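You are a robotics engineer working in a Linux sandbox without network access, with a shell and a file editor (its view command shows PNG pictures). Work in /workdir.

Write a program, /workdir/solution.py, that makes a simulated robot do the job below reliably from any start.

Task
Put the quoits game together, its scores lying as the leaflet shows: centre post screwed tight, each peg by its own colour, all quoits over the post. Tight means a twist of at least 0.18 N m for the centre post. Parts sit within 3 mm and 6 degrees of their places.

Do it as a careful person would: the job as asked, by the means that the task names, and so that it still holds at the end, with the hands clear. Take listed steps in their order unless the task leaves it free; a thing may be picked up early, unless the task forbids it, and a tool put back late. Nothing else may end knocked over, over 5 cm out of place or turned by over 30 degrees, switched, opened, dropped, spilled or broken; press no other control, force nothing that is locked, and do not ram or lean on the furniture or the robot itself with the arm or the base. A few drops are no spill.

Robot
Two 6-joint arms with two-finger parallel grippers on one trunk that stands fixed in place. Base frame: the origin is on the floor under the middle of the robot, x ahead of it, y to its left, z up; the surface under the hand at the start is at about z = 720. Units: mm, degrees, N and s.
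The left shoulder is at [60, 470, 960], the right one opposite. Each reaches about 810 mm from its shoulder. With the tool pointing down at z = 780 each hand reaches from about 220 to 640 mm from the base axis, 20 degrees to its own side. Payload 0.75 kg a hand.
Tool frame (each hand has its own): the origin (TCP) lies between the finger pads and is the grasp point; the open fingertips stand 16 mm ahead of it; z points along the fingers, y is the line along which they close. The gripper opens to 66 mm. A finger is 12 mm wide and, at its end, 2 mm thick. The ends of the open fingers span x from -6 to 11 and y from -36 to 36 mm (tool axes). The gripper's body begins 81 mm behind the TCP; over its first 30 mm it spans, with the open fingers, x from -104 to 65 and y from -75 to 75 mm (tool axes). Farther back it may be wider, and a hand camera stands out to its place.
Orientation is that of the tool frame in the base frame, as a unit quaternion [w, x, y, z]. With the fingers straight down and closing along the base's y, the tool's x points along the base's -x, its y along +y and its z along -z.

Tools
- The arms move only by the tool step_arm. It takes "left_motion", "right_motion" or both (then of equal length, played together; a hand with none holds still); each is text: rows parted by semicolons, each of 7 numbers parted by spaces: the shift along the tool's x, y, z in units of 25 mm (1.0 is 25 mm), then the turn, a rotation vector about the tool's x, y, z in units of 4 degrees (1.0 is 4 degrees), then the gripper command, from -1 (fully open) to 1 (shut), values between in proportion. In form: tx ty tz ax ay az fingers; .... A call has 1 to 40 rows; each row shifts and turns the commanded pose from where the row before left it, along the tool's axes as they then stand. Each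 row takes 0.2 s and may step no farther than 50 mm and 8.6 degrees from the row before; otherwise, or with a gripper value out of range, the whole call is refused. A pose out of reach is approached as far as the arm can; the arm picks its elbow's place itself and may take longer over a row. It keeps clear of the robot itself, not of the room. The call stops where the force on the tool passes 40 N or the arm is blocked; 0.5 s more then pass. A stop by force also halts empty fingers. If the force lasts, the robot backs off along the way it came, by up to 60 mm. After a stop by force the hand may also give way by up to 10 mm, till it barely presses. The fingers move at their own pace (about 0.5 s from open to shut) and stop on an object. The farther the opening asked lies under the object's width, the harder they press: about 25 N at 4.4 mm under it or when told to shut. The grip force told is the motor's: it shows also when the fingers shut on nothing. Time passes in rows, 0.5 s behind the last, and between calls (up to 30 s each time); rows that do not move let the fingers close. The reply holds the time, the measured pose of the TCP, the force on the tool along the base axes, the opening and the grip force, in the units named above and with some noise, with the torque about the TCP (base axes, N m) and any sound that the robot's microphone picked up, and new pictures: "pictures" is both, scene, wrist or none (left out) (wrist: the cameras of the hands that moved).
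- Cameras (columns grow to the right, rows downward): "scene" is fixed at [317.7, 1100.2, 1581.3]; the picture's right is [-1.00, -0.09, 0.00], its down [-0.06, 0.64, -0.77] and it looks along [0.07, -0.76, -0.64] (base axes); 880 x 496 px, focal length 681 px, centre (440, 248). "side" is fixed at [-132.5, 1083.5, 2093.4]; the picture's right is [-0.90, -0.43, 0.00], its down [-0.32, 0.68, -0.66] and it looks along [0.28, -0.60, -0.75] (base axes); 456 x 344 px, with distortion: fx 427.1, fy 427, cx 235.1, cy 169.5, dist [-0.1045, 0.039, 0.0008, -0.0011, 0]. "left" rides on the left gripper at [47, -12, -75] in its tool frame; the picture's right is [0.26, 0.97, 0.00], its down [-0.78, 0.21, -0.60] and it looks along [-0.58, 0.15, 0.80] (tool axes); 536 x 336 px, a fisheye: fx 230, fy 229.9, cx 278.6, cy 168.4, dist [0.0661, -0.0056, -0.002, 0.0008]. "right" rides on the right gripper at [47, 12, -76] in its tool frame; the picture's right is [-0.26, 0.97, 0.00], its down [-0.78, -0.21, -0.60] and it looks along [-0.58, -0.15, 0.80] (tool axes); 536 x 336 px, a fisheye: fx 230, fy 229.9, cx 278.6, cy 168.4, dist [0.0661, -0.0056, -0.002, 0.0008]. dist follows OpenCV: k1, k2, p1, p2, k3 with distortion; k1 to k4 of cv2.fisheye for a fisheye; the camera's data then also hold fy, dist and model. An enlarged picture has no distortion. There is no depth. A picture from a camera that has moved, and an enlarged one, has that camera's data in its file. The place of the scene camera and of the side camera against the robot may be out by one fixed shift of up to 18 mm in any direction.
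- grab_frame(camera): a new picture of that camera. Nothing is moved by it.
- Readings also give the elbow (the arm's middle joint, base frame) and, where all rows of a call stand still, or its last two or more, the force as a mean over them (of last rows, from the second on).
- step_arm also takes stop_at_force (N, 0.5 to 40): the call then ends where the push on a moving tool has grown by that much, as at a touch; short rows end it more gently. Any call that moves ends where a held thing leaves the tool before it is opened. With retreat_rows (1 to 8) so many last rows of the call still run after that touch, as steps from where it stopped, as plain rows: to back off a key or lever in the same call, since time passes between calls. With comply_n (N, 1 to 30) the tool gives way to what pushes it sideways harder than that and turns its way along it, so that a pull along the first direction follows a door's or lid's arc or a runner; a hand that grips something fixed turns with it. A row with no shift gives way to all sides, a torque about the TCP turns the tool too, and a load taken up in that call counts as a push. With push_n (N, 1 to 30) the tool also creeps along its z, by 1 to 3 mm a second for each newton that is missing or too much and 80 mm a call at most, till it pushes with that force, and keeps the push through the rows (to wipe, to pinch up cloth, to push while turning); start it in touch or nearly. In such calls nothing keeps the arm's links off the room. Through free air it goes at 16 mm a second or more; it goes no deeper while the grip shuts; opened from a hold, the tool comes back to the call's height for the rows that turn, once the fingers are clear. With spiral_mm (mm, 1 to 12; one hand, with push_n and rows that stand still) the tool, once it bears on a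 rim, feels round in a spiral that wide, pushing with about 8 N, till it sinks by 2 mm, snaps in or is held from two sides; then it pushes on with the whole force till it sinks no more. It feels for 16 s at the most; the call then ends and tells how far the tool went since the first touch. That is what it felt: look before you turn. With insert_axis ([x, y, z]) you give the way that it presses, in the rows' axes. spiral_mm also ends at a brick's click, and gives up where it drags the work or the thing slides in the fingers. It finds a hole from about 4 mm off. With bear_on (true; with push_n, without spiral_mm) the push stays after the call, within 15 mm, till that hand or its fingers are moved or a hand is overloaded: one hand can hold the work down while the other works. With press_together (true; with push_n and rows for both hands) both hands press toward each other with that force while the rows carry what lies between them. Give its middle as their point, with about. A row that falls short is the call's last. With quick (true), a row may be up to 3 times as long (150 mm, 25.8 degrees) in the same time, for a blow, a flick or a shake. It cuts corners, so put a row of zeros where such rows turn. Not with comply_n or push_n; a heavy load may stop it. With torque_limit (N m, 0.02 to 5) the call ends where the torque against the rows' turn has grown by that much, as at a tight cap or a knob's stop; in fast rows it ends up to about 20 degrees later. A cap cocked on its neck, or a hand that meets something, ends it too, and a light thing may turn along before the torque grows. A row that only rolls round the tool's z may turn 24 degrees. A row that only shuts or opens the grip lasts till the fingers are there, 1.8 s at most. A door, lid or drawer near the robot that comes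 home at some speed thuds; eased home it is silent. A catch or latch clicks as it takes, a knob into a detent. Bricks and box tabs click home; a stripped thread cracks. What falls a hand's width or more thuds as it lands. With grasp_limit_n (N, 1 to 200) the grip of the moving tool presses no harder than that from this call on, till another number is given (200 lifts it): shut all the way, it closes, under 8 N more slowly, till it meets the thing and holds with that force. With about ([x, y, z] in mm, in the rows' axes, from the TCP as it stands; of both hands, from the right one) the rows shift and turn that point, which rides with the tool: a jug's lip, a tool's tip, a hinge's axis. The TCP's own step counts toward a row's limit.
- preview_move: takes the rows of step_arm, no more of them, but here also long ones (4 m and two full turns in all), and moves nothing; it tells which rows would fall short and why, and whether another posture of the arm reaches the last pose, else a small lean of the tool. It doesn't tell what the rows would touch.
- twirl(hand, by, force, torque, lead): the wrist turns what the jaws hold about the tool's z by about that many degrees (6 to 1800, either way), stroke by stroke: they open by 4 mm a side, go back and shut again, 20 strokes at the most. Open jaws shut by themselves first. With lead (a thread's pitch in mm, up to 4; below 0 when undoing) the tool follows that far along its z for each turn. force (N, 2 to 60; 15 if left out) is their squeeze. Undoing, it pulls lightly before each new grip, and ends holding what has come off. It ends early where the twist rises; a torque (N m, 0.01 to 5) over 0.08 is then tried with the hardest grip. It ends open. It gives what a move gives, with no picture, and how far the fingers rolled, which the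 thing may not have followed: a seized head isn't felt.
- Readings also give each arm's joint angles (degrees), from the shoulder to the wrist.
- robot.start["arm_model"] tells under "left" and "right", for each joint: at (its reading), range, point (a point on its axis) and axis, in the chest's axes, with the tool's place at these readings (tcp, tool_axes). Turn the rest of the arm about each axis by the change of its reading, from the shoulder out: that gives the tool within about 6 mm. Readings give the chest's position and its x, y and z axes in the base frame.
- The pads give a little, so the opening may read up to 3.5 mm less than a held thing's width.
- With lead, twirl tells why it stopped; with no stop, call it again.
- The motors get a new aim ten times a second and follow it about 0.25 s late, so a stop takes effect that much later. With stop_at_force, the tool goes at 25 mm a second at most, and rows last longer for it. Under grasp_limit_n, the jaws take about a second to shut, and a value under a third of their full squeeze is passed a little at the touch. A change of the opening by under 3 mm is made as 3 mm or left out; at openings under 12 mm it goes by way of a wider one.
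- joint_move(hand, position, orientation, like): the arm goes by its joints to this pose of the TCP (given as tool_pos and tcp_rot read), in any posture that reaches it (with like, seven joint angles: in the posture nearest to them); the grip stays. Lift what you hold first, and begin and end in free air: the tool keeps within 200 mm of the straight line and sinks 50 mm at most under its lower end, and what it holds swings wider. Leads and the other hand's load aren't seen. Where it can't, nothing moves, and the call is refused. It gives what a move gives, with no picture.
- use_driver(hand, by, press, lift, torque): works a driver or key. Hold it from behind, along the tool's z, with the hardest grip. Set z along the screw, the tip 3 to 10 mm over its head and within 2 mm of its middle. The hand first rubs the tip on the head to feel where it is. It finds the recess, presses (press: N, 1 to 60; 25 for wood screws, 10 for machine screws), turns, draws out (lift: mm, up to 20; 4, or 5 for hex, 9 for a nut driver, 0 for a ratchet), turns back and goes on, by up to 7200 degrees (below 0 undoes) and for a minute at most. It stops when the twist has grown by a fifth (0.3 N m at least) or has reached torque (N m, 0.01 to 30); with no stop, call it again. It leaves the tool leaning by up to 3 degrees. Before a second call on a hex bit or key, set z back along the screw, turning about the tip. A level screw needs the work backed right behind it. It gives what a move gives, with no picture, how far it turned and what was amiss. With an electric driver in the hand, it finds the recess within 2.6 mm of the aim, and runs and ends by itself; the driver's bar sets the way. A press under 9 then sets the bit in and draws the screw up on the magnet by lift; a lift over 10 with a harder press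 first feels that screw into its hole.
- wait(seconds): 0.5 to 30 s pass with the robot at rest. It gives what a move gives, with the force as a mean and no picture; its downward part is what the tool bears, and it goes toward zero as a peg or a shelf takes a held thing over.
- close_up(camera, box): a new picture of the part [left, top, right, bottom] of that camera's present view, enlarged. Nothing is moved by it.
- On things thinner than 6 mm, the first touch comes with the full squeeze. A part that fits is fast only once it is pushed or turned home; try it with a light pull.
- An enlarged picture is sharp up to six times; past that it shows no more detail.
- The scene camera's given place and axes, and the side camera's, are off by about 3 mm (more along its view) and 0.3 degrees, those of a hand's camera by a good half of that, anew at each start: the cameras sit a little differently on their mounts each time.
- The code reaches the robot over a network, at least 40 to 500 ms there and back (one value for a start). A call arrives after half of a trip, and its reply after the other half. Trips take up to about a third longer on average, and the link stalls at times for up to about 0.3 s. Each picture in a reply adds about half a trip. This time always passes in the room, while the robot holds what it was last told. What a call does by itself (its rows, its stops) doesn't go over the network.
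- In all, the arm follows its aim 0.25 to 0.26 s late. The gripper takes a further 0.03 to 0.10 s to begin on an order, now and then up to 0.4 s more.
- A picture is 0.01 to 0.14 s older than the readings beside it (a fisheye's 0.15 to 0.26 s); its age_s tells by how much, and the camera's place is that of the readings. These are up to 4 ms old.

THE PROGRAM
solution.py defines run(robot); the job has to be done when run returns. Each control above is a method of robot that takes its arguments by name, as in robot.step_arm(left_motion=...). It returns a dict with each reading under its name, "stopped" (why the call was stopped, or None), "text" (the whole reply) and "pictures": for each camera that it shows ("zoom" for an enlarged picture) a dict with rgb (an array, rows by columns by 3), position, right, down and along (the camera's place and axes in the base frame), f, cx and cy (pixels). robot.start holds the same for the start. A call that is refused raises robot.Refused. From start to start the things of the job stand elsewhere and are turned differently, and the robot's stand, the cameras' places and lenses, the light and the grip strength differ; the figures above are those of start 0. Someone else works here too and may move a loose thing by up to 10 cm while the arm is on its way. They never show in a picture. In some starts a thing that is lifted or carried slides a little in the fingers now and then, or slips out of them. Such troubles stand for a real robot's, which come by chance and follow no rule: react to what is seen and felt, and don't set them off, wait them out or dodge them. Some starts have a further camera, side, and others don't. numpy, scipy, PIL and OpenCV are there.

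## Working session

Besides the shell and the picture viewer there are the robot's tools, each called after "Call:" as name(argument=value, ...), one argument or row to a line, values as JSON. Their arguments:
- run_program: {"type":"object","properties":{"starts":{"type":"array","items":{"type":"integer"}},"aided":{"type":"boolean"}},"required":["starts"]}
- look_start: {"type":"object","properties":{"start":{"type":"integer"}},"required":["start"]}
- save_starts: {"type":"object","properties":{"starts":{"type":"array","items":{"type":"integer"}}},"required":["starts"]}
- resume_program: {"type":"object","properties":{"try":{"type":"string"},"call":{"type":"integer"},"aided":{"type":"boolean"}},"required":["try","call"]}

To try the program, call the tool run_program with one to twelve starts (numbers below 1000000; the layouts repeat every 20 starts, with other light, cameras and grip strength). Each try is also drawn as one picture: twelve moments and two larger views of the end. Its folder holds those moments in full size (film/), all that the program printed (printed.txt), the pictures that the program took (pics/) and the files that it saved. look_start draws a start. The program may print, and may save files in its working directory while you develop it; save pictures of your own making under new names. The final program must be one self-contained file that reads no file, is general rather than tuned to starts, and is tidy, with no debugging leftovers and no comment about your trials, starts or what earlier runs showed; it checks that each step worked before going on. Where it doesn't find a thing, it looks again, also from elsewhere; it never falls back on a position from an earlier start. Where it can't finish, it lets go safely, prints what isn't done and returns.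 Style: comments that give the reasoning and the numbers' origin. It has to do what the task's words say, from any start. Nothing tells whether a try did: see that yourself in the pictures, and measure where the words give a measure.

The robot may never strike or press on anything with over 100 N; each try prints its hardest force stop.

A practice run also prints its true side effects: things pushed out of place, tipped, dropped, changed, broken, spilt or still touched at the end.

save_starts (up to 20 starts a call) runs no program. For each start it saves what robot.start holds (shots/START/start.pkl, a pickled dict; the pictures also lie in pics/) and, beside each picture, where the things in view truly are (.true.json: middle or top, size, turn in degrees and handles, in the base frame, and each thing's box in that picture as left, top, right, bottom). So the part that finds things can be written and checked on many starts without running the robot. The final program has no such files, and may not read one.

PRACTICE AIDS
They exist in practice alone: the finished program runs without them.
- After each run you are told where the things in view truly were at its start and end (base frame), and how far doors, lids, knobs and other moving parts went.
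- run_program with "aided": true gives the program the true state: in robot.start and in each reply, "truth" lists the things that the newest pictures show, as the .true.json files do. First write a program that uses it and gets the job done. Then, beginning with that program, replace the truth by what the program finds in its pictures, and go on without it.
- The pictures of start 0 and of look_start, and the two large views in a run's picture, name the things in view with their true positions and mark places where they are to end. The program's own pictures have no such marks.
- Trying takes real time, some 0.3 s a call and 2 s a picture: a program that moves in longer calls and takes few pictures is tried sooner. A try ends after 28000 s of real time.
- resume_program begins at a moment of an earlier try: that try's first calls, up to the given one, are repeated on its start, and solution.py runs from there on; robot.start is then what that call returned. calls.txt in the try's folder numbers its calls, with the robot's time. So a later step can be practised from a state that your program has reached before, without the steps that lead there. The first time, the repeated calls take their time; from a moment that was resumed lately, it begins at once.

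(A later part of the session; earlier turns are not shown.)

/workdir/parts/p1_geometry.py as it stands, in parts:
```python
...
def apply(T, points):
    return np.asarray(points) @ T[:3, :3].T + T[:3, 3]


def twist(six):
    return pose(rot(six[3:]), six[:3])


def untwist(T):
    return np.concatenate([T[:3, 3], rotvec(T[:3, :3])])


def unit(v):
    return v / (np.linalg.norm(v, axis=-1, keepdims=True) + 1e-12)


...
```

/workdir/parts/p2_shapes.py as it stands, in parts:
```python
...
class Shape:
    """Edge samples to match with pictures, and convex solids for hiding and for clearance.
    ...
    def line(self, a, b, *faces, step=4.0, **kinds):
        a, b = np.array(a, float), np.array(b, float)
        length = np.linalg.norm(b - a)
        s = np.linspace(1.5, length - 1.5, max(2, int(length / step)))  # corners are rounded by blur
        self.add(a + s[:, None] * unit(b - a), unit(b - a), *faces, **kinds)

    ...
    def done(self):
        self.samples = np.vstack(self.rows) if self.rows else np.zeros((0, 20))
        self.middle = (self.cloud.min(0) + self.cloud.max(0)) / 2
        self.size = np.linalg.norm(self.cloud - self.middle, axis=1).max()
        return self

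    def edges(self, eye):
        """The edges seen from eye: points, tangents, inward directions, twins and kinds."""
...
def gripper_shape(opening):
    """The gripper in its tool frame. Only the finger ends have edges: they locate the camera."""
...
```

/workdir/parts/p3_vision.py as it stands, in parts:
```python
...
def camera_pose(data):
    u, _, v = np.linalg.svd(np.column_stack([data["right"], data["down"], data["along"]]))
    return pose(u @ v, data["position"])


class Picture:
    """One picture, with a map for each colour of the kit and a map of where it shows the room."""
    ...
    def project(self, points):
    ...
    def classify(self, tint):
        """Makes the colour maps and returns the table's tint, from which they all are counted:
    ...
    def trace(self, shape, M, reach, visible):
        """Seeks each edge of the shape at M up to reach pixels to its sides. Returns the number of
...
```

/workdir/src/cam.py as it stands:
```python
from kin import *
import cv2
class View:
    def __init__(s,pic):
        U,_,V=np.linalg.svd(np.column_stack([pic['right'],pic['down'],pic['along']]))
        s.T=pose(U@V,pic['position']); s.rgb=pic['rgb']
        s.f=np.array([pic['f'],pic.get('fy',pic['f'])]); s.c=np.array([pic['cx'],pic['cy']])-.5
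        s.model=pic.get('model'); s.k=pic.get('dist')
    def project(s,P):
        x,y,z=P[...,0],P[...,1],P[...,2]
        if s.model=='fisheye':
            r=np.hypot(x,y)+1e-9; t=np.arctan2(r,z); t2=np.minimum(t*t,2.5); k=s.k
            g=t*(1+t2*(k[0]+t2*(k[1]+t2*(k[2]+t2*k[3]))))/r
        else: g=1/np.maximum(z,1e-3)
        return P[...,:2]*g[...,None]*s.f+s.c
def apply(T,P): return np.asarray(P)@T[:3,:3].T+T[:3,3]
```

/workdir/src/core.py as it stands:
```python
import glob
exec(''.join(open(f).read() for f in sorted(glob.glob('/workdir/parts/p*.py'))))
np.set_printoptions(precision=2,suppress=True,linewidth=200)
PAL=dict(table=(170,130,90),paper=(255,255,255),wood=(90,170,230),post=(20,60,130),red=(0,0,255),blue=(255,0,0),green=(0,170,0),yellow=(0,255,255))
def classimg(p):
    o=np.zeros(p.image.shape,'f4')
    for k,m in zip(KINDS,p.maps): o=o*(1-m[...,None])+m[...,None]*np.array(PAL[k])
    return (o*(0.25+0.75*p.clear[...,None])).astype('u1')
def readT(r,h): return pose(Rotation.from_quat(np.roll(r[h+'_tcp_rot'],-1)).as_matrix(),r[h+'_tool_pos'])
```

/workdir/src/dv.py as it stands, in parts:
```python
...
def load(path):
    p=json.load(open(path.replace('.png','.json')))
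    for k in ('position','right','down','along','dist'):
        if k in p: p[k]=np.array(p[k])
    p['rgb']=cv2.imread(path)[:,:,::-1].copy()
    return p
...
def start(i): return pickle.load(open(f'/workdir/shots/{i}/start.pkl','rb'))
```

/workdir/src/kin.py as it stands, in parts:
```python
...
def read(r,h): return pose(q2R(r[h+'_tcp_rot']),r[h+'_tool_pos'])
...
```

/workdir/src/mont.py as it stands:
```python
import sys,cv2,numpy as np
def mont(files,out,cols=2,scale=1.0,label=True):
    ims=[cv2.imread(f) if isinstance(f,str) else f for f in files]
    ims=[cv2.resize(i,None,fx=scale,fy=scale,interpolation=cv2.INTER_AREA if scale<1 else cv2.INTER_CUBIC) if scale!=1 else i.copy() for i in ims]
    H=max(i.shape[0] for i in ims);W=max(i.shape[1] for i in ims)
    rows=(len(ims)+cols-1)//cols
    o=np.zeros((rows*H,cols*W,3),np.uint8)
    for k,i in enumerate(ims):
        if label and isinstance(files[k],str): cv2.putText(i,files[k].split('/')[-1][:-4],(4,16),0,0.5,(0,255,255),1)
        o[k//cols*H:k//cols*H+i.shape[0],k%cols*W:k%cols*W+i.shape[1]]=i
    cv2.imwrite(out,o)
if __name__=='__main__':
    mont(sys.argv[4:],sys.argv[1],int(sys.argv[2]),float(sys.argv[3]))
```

View /workdir/start0/pics/000_scene.png

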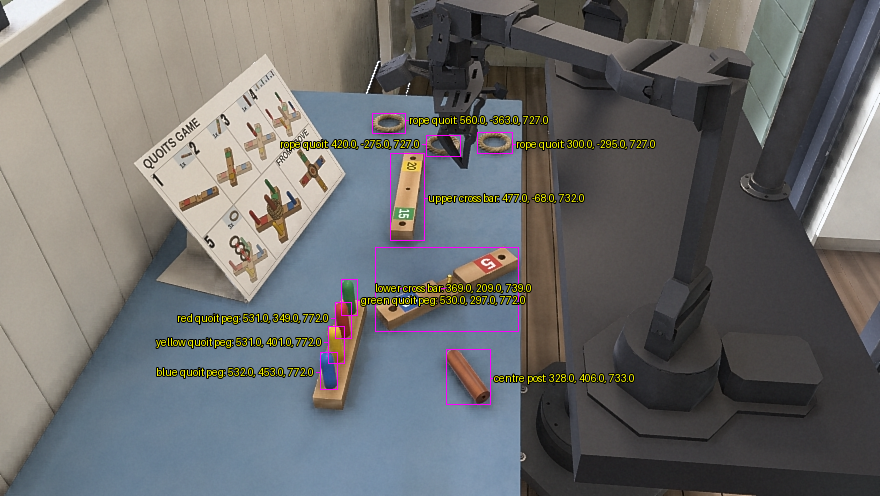

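```bash
cd /workdir && python src/mont.py v/a.png 2 1.5 start0/pics/000_left.png start0/pics/000_right.png shots/3/pics/000_left.png shots/3/pics/000_right.png && cat shots/0/pics/000_left.true.json | head -80; cat start0/pics/000_left.json; cat solution.py
```

```text
{"time_s": 0.0, "things": [{"name": "lower cross bar", "centre": [369.0, 209.0, 739.0], "size": [280.0, 44.0, 38.0], "yaw": 39.0, "tilt": 0, "foot_top_z": [720.0, 758.0], "box": [187, -9, 308, 149]}, {"name": "upper cross bar", "centre": [477.0, -68.0, 732.0], "size": [280.0, 44.0, 24.0], "yaw": 92.0, "tilt": 0, "foot_top_z": [720.0, 744.0], "box": [59, 89, 175, 130]}, {"name": "red quoit peg", "centre": [531.0, 349.0, 772.0], "size": [20.0, 20.0, 86.0], "yaw": -91.0, "tilt": 0, "foot_top_z": [729.0, 815.0], "box": [312, 167, 328, 196]}, {"name": "blue quoit peg", "centre": [532.0, 453.0, 772.0], "size": [20.0, 20.0, 86.0], "yaw": -91.0, "tilt": 0, "foot_top_z": [729.0, 815.0]}, {"name": "green quoit peg", "centre": [530.0, 297.0, 772.0], "size": [20.0, 20.0, 86.0], "yaw": -91.0, "tilt": 0, "foot_top_z": [729.0, 815.0], "box": [286, 164, 299, 193]}, {"name": "yellow quoit peg", "centre": [531.0, 401.0, 772.0], "size": [20.0, 20.0, 86.0], "yaw": -91.0, "tilt": 0, "foot_top_z": [729.0, 815.0], "box": [336, 172, 353, 199]}, {"name": "rope quoit", "centre": [300.0, -295.0, 727.0], "size": [82.0, 82.0, 14.0], "yaw": -121.0, "tilt": 0, "foot_top_z": [720.0, 734.0], "box": [13, 4, 58, 64]}, {"name": "rope quoit", "centre": [420.0, -275.0, 727.0], "size": [82.0, 82.0, 14.0], "yaw": -90.0, "tilt": 0, "foot_top_z": [720.0, 734.0], "box": [29, 62, 63, 110]}, {"name": "rope quoit", "centre": [560.0, -363.0, 727.0], "size": [82.0, 82.0, 14.0], "yaw": 111.0, "tilt": 0, "foot_top_z": [720.0, 734.0]}, {"name": "centre post",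 "centre": [328.0, 406.0, 733.0], "size": [26.0, 26.0, 103.0], "yaw": 123.0, "tilt": 90, "foot_top_z": [720.0, 746.0], "box": [344, 53, 406, 94]}]}{"position": [302.3, 218.4, 1117.0], "right": [-0.2532, 0.9672, 0.0182], "down": [0.7876, 0.1951, 0.5845], "along": [0.5619, 0.1624, -0.8111], "f": 230.0, "cx": 278.6, "cy": 168.4, "fy": 229.9, "dist": [0.0661, -0.0056, -0.002, 0.0008], "model": "fisheye", "age_s": 0.212}import sys; sys.path.insert(0,'/workdir/src')
from mot import *
from cam import *
def run(robot):
    log=[]
    L=Arm(robot,'left',log);R=Arm(robot,'right',log)
    R.go(pose(down(0),(350,-350,1000)))
    sc=View(robot.start['pictures']['scene'])
    p=np.array([380,230,900.]); d=p-sc.T[:3,3]; d/=np.linalg.norm(d)
    z=np.array([0,0,-1.]); z-=d*(d@z); z/=np.linalg.norm(z)
    for k,Rm in enumerate([np.column_stack([-d,np.cross(z,-d),z]),np.column_stack([np.cross(-d,z),-d,z])]):
        T=pose(Rm,p); print(ik('left',T))
        r=robot.joint_move(hand='left',position=list(p),orientation=list(np.roll(Rotation.from_matrix(Rm).as_quat(),1))); L.r=r; L.cmd=T; print(r['text'][:200])
        u=sc.project(apply(inv(sc.T),p-70*z))
        r=robot.close_up(camera='scene',box=[int(u[0]-150),int(u[1]-110),int(u[0]+150),int(u[1]+110)])
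        log.append(dict(tag='ext',T=L.T,pic=r['pictures']['zoom']))
    r=robot.joint_move(hand='left',position=[380,600,830],orientation=[0,0,1,0]); L.r=r; L.cmd=pose(down(0),(380,600,830))
    for g in (-1,-.5,0,.5,1):
        L.grip=g; L.play([L.cmd]*4); L.snap('g'); print(L.r['left_width'],L.r['left_grip_force'])
        r=robot.close_up(camera='left',box=[190,60,370,200]); log.append(dict(tag='z',w=L.r['left_width'],T=L.T,pic=r['pictures']['zoom']))
    # how near the platform may the hand come
    for yaw in (0,90,180):
      for zz in (735,800,860):
        o=[]
        for x in range(300,100,-10):
            D=inv(L.cmd)@pose(down(yaw if yaw<180 else -170),(x,300,zz)); D0=inv(L.cmd)@pose(down(yaw if yaw<180 else -170),(380,300,zz)); D1=inv(D0)@D
            t=robot.preview_move(left_motion='; '.join(' '.join('%.4f'%x for x in [*A[:3,3]/25,*rotvec(A[:3,:3])/4,1]) for A in (D0,D1)))['text']
            if 'short' in t and 'would fall' in t: print(yaw,zz,x,t[:160]); break
    pickle.dump(log,open('log.pkl','wb'))
```

View /workdir/v/a.png

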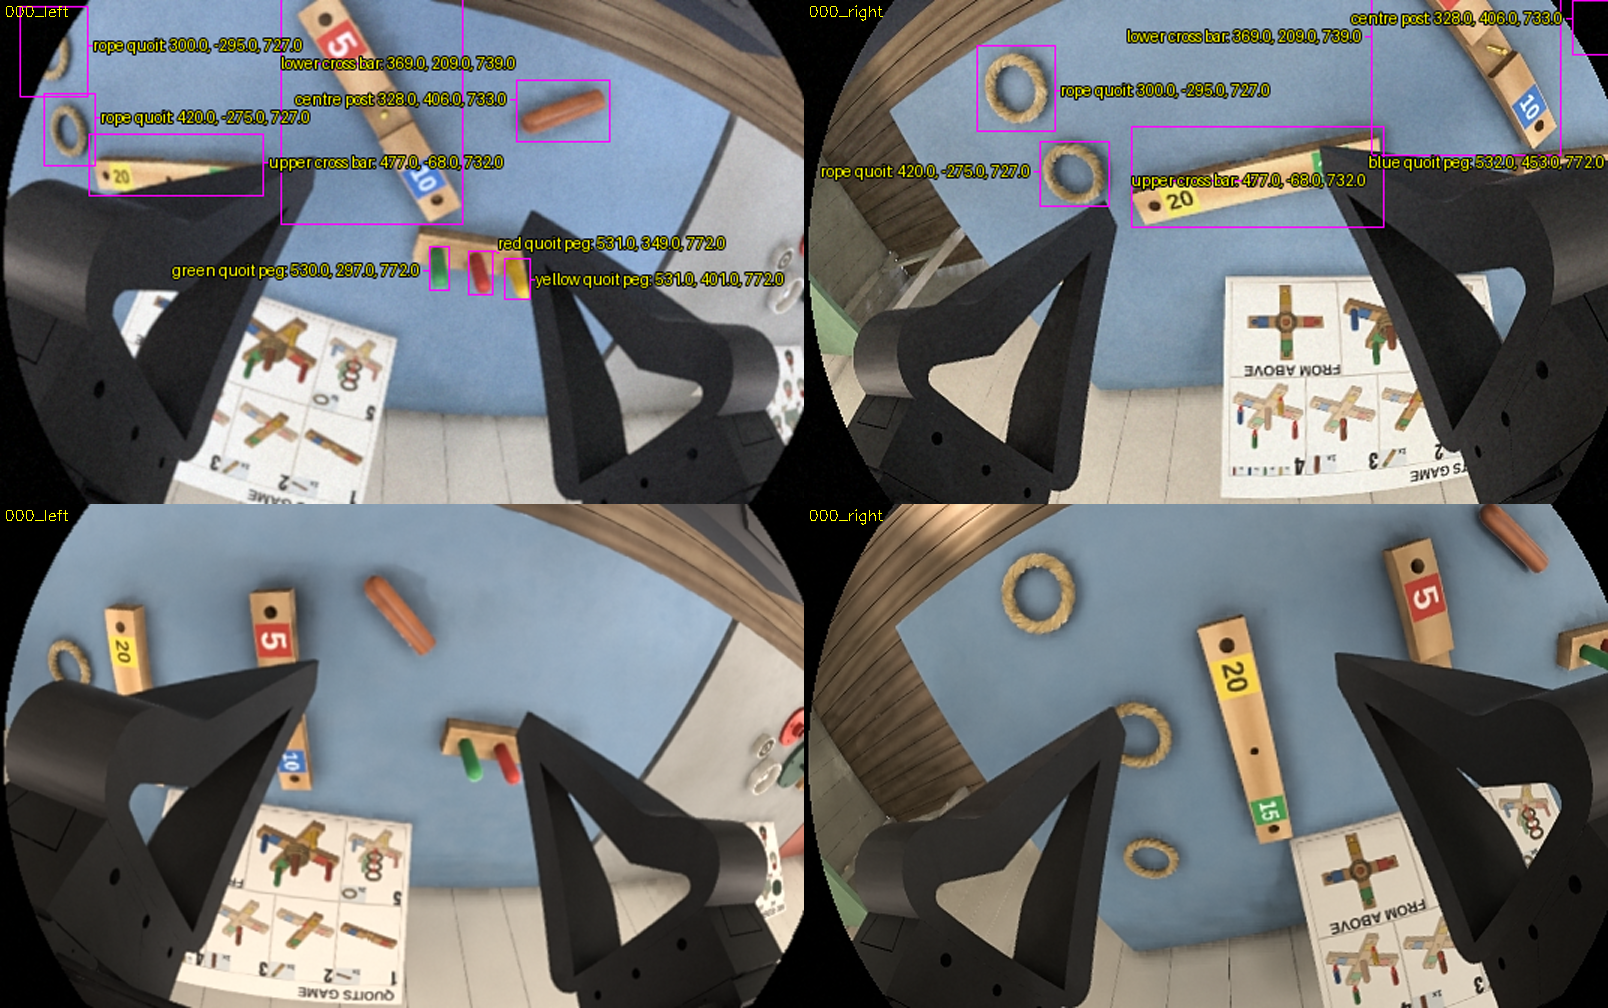

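```bash
cd /workdir && cat > src/t_fing.py <<'E'
import sys; sys.path.insert(0,'/workdir/src')
from core import *
import core, dv, mont
ims=[]
for i,h in ((3,'left'),(3,'right'),(7,'left'),(7,'right')):
    s=dv.start(i); d=s['pictures'][h]; p=Picture(d)
    M=inv(camera_pose(d))@readT(s,h)
    print(untwist(inv(M)))
    g=gripper_shape(66)
    pts,al,ac,tw,k=g.edges(inv(M)[:3,3])
    px=p.project(apply(M,pts))
    S=4
    im=cv2.resize((255*(d['rgb'][80:260,130:440,::-1]/255.)**0.5).astype('u1'),None,fx=S,fy=S,interpolation=cv2.INTER_CUBIC)
    for u in px: cv2.circle(im,tuple(((u-(130,80)+.5)*S).astype(int)),1,(0,0,255),-1)
    ims.append(im)
mont.mont(ims,'v/a.png',2,0.75)
E
python src/t_fing.py
```

```text
[ 46.67 -13.03 -74.7  -31.13 -23.95  72.34]
[ 47.57  12.97 -76.16 -25.67 -33.37 100.76]
[ 46.6  -12.73 -74.7  -31.11 -23.99  72.44]
[ 47.51  13.05 -76.21 -25.56 -33.45 100.91]
```

View /workdir/v/a.png

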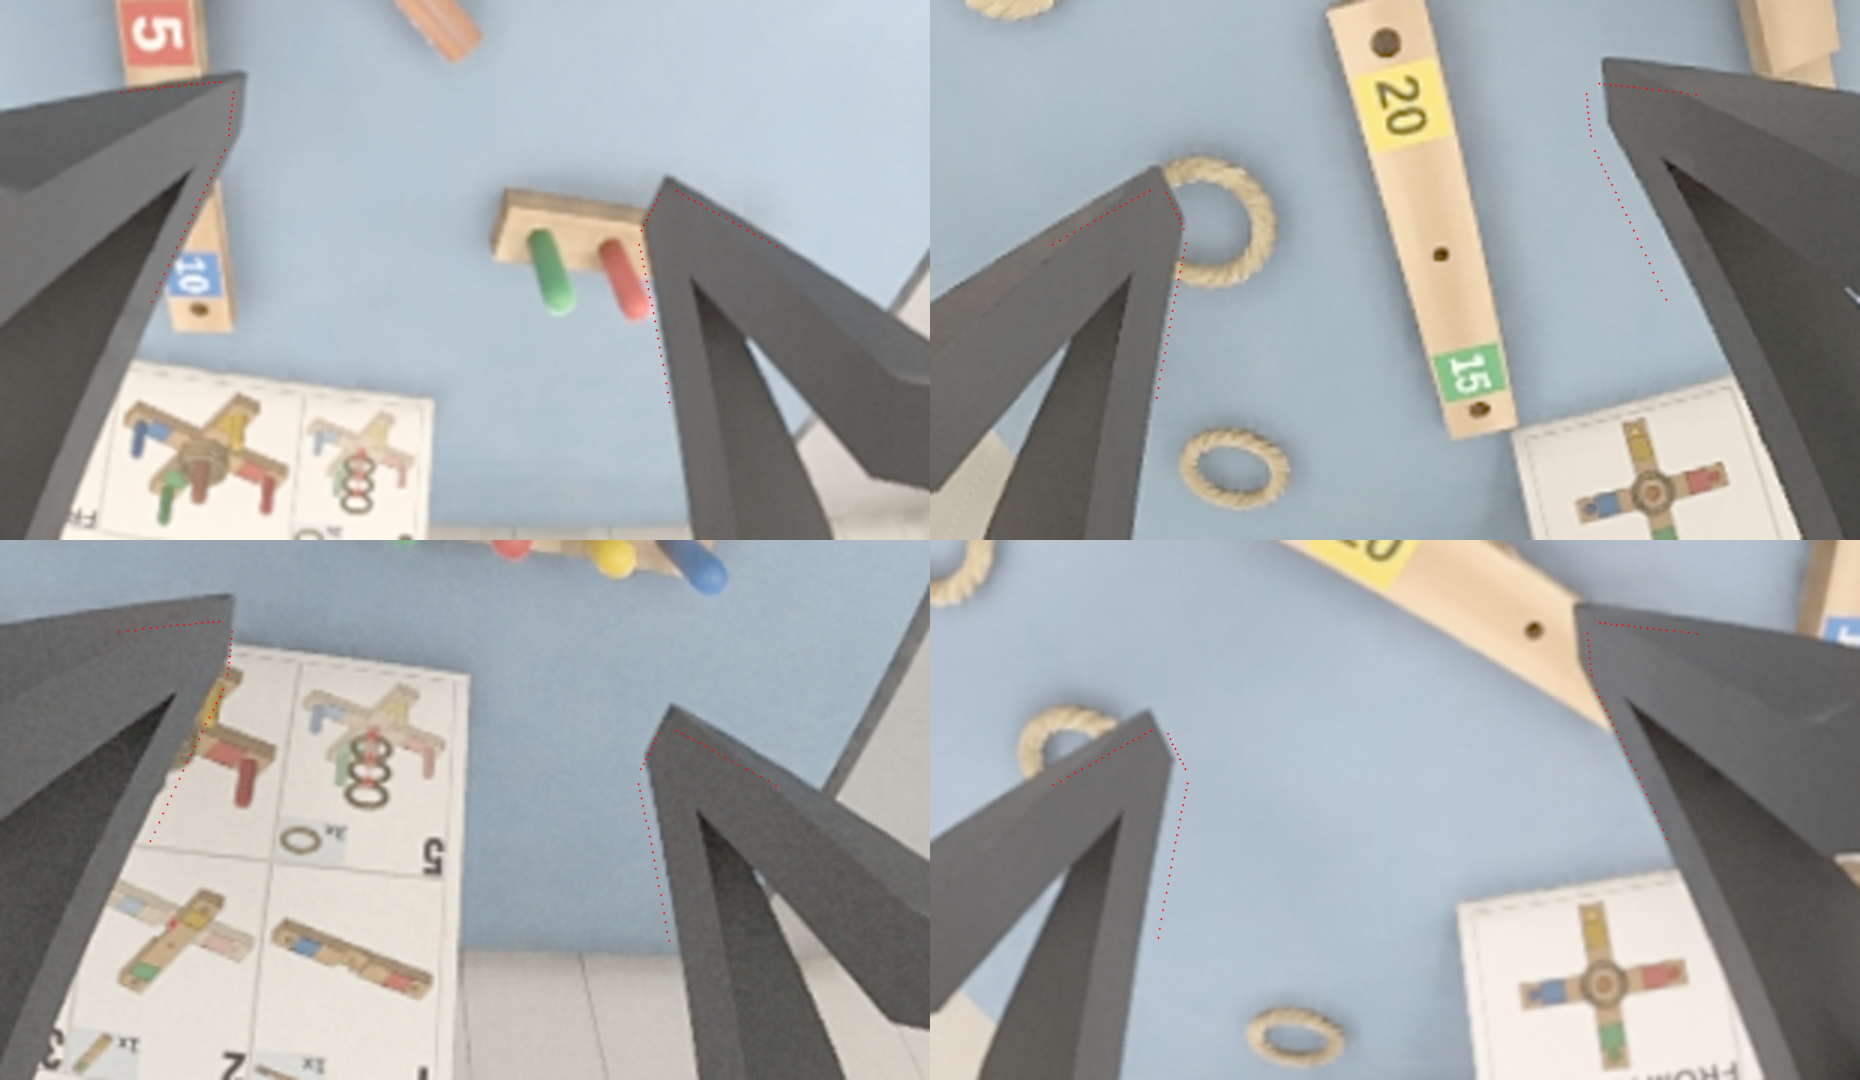

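```bash
cd /workdir && cat > src/t_fing2.py <<'E'
import sys; sys.path.insert(0,'/workdir/src')
from core import *
import core, dv, mont, pickle
from scipy.optimize import least_squares
pics=[]
for i in range(20):
    s=dv.start(i)
    for h in ('left','right'):
        d=s['pictures'][h]; p=Picture(d); p.classify(Picture.TABLE_TINT)
        pics.append((p,inv(camera_pose(d))@readT(s,h),s[h+'_width'],i,h))
log=pickle.load(open('runs/005_start3/log.pkl','rb'))
extra=[(Picture(l['pic']),inv(camera_pose(l['pic']))@readT(l['r'],'left'),l['r']['left_width']) for l in log if l['tag']=='g'][:4]
for p,_,_ in extra: p.classify(Picture.TABLE_TINT)
def lines(par,w,sign):
    # outer +x edge, tip edge, inner -x edge
    x0,x1,inner,outer,s0,s1,si,so,tip=par
    f=lambda x,y,b:np.array([x,sign*(w/2+y),tip-b])
    return [(f(x1,outer,0),f(x1+22*s1,outer+22*so,22)),(f(x0,inner,0),f(x1,inner,0)),(f(x0,inner,0),f(x0+30*s0,inner+30*si,30))]
def shape(par,w):
    S=Shape(); facing=np.array([1.,0,-1])
    for sign in (-1,1):
        out=np.array([0.,sign,0])
        for (a,b),inw in zip(lines(par,w,sign),[(-1,-sign,0),out-UP,out+(1,0,0)]): S.line(a,b,facing,facing,inw,crease='darker',step=1.3)
    S.cloud=np.zeros((1,3)); return S.done()
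par=np.array([-5,7,0,1.5,-.27,.27,.06,.36,16.])
offs=np.zeros((40,6))
vis=lambda P,px:np.ones(len(P),bool)
for it in range(3):
    data=[]
    for k,(p,M,w,i,h) in enumerate(pics+[(p,M,w,3,'x') for p,M,w in extra]):
        kk=k if k<40 else 6
        S=shape(par,w)
        r=p.fit(S,M@twist(offs[kk]),np.diag([2.5]*3+[.2]*3)**2,vis,(9,4,2))
        n,P,px,nr,kd=p.trace(S,r[0],2,vis)
        L=[l for sg in (-1,1) for l in lines(par,w,sg)]
        ids=np.argmin([np.linalg.norm(np.cross(P-a,unit(b-a)),axis=1) for a,b in L],0)
        data.append((kk,M,w,p.rays(px),ids))
        if k<40: offs[k]=untwist(inv(M)@r[0])
    def res(x,show=False):
        par=x[:9]; o=x[9:-1].reshape(40,6); out=[]
        for kk,M,w,rays,ids in data:
            T=M@twist(o[kk]); L=[l for sg in (-1,1) for l in lines(par,w,sg)]
            N=np.array([unit(np.cross(apply(T,a),apply(T,b)))*(1 if j<3 else -1) for j,(a,b) in enumerate(L)])
            e=(N[ids]*rays).sum(1)*230
            out.append(e/0.5)
        if show: print('rms',np.sqrt(np.mean(np.concatenate(out)**2))*.5,np.median(abs(np.concatenate(out)))*.5)
        return np.concatenate(out+[(o/np.array([2.5]*3+[.2]*3)).ravel(),[(par[8]-16)/1,x[-1]]])
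    sol=least_squares(res,np.r_[par,offs.ravel(),0],loss='soft_l1',max_nfev=6)
    par=sol.x[:9]; offs=sol.x[9:-1].reshape(40,6); res(sol.x,True)
    print(par.round(3)); print(offs[::2].mean(0),offs[1::2].mean(0),offs.std(0),abs(offs).max(0))
print([w for _,_,w,_,_ in pics][:8],[e[2] for e in extra])
pickle.dump((par,offs),open('/tmp/fing.pkl','wb'))
ims=[]
for k in (6,7,14,15):
    p,M,w,i,h=pics[k]; M=M@twist(offs[k]); px=p.project(apply(M,shape(par,w).samples[:,:3])); S=4
    im=cv2.resize((255*(p.image[80:260,130:440,::-1]/255.)**0.5).astype('u1'),None,fx=S,fy=S,interpolation=cv2.INTER_CUBIC)
    for u in px: cv2.circle(im,tuple(((u-(130,80)+.5)*S).astype(int)),1,(0,0,255),-1)
    ims.append(im)
mont.mont(ims,'v/a.png',2,0.6)
E
time python src/t_fing2.py
```

```text
rms 0.5960343106865895 0.3329113635348588
[-3.92  6.91 -0.33  1.48 -0.35  0.16  0.1   0.71 16.61]
[ 1.65 -0.56 -1.94 -0.11  0.07  0.07] [ 2.28  0.18 -2.75  0.09  0.02 -0.05] [1.38 1.1  1.96 0.12 0.05 0.16] [5.09 2.51 5.21 0.21 0.14 0.6 ]
rms 0.8769296023248635 0.7864115050181217
[-3.92  6.91 -0.33  1.48 -0.35  0.16  0.1   0.71 16.61]
[ 1.2  -0.51 -0.29 -0.07  0.11  0.01] [ 2.09  0.32 -2.06  0.06  0.08  0.01] [1.51 1.27 1.94 0.1  0.06 0.15] [5.06 3.12 5.94 0.23 0.25 0.57]
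rms 0.9453609529829754 0.9005302315011604
[-3.92  6.91 -0.33  1.48 -0.35  0.16  0.1   0.71 16.61]
[ 1.13 -0.5   0.06 -0.04  0.15 -0.02] [ 2.04  0.32 -1.86  0.06  0.14  0.04] [1.52 1.28 2.05 0.1  0.07 0.17] [5.07 3.17 6.02 0.24 0.35 0.68]
[66.0, 66.0, 66.0, 66.0, 66.0, 66.0, 66.0, 66.0] [66.0, 50.0, 33.0, 17.0]
real	0m13.811s
user	0m14.432s
sys	0m0.683s
```

```bash
cd /workdir && python - <<'E'
s=open('src/t_fing2.py').read()
a=s.index("    def res(x"); b=s.index("    print(par.round(3))")
s=s[:a]+'''    def one(par,o,d):
        kk,M,w,rays,ids=d
        T=M@twist(o[:6]); L=[l for sg in (-1,1) for l in lines(par,w,sg)]
        N=np.array([unit(np.cross(apply(T,a),apply(T,b))) for a,b in L])
        c=np.array([apply(T,[0,sg*(w/2+10),-15]) for sg in (-1,-1,-1,1,1,1)])
        N*=np.sign((N*c).sum(1))[:,None]
        return (N[ids]*rays).sum(1)*230+o[6]
    o=np.c_[offs,np.zeros(40)]; sig=np.array([2.5]*3+[.2]*3+[.3])
    for gn in range(12):
        H=np.zeros((9+280,)*2); g=np.zeros(289); E=[]
        for d in data:
            kk=d[0]; e=one(par,o[kk],d); E.append(e)
            J=np.column_stack([(one(par+1e-3*v,o[kk],d)-e)/1e-3 for v in np.eye(9)]+[(one(par,o[kk]+1e-3*v,d)-e)/1e-3 for v in np.eye(7)])
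            W=1/(1+(e/.5)**2)/.4**2; ix=np.r_[:9,9+7*kk:16+7*kk]
            H[np.ix_(ix,ix)]+=J.T@(J*W[:,None]); g[ix]+=J.T@(W*e)
        H[9:,9:]+=np.diag(np.tile(sig**-2,40)); g[9:]+=(o/sig**2).ravel()
        p0=np.array([-5,7,0,2,-.27,.27,.06,.36,16.]); ps=np.array([5,5,.5,.5,1,1,1,.05,1])
        H[:9,:9]+=np.diag(ps**-2.); g[:9]+=(par-p0)/ps**2
        dx=-np.linalg.solve(H,g); par=par+dx[:9]; o+=dx[9:].reshape(40,7)
    offs=o[:,:6].copy(); E=np.concatenate(E); print('rms',E.std(),np.median(abs(E)),'bias',o[:,6].mean(),o[:,6].std(), np.sqrt(np.diag(np.linalg.inv(H)))[:16])
'''+s[b:]
open('src/t_fing2.py','w').write(s)
E
time python src/t_fing2.py
```

```text
rms 0.3244804129920842 0.07651661446999167 bias -0.011366548664865533 0.19323257649722766 [0.41 0.41 0.09 0.19 0.   0.   0.   0.01 0.42 0.4  0.07 0.61 0.14 0.16 0.09 0.18]
[-2.06  7.82  0.01  2.85 -0.35  0.21  0.1   0.41 16.19]
[-0.3  -0.44  0.48 -0.04 -0.01  0.08] [ 0.35 -0.02 -0.43  0.04 -0.   -0.12] [1.45 1.11 1.95 0.09 0.06 0.26] [3.77 2.47 6.61 0.23 0.14 0.99]
rms 0.18457293731105795 0.07829126511440036 bias -0.011230427809899392 0.14702583158583543 [0.4  0.4  0.06 0.19 0.   0.   0.   0.01 0.39 0.4  0.06 0.46 0.13 0.15 0.09 0.12]
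[-1.81  7.81 -0.07  2.74 -0.35  0.21  0.1   0.41 16.3 ]
[-0.37 -0.47  0.86 -0.   -0.02  0.06] [ 0.42  0.15 -0.76  0.02  0.02 -0.07] [1.52 1.17 2.02 0.09 0.07 0.24] [3.95 2.53 5.76 0.22 0.15 0.97]
rms 0.1723926367346867 0.06736591948254618 bias -0.011255945136884698 0.1479983785228534 [0.4  0.4  0.06 0.19 0.   0.   0.   0.01 0.39 0.4  0.06 0.46 0.13 0.15 0.09 0.12]
[-1.81  7.8  -0.07  2.79 -0.35  0.21  0.1   0.41 16.3 ]
[-0.37 -0.47  0.85  0.   -0.02  0.06] [ 0.42  0.14 -0.76  0.02  0.02 -0.07] [1.52 1.17 2.02 0.09 0.07 0.24] [3.95 2.52 5.84 0.24 0.15 0.99]
[66.0, 66.0, 66.0, 66.0, 66.0, 66.0, 66.0, 66.0] [66.0, 50.0, 33.0, 17.0]
real	0m9.139s
user	0m9.016s
sys	0m0.576s
```

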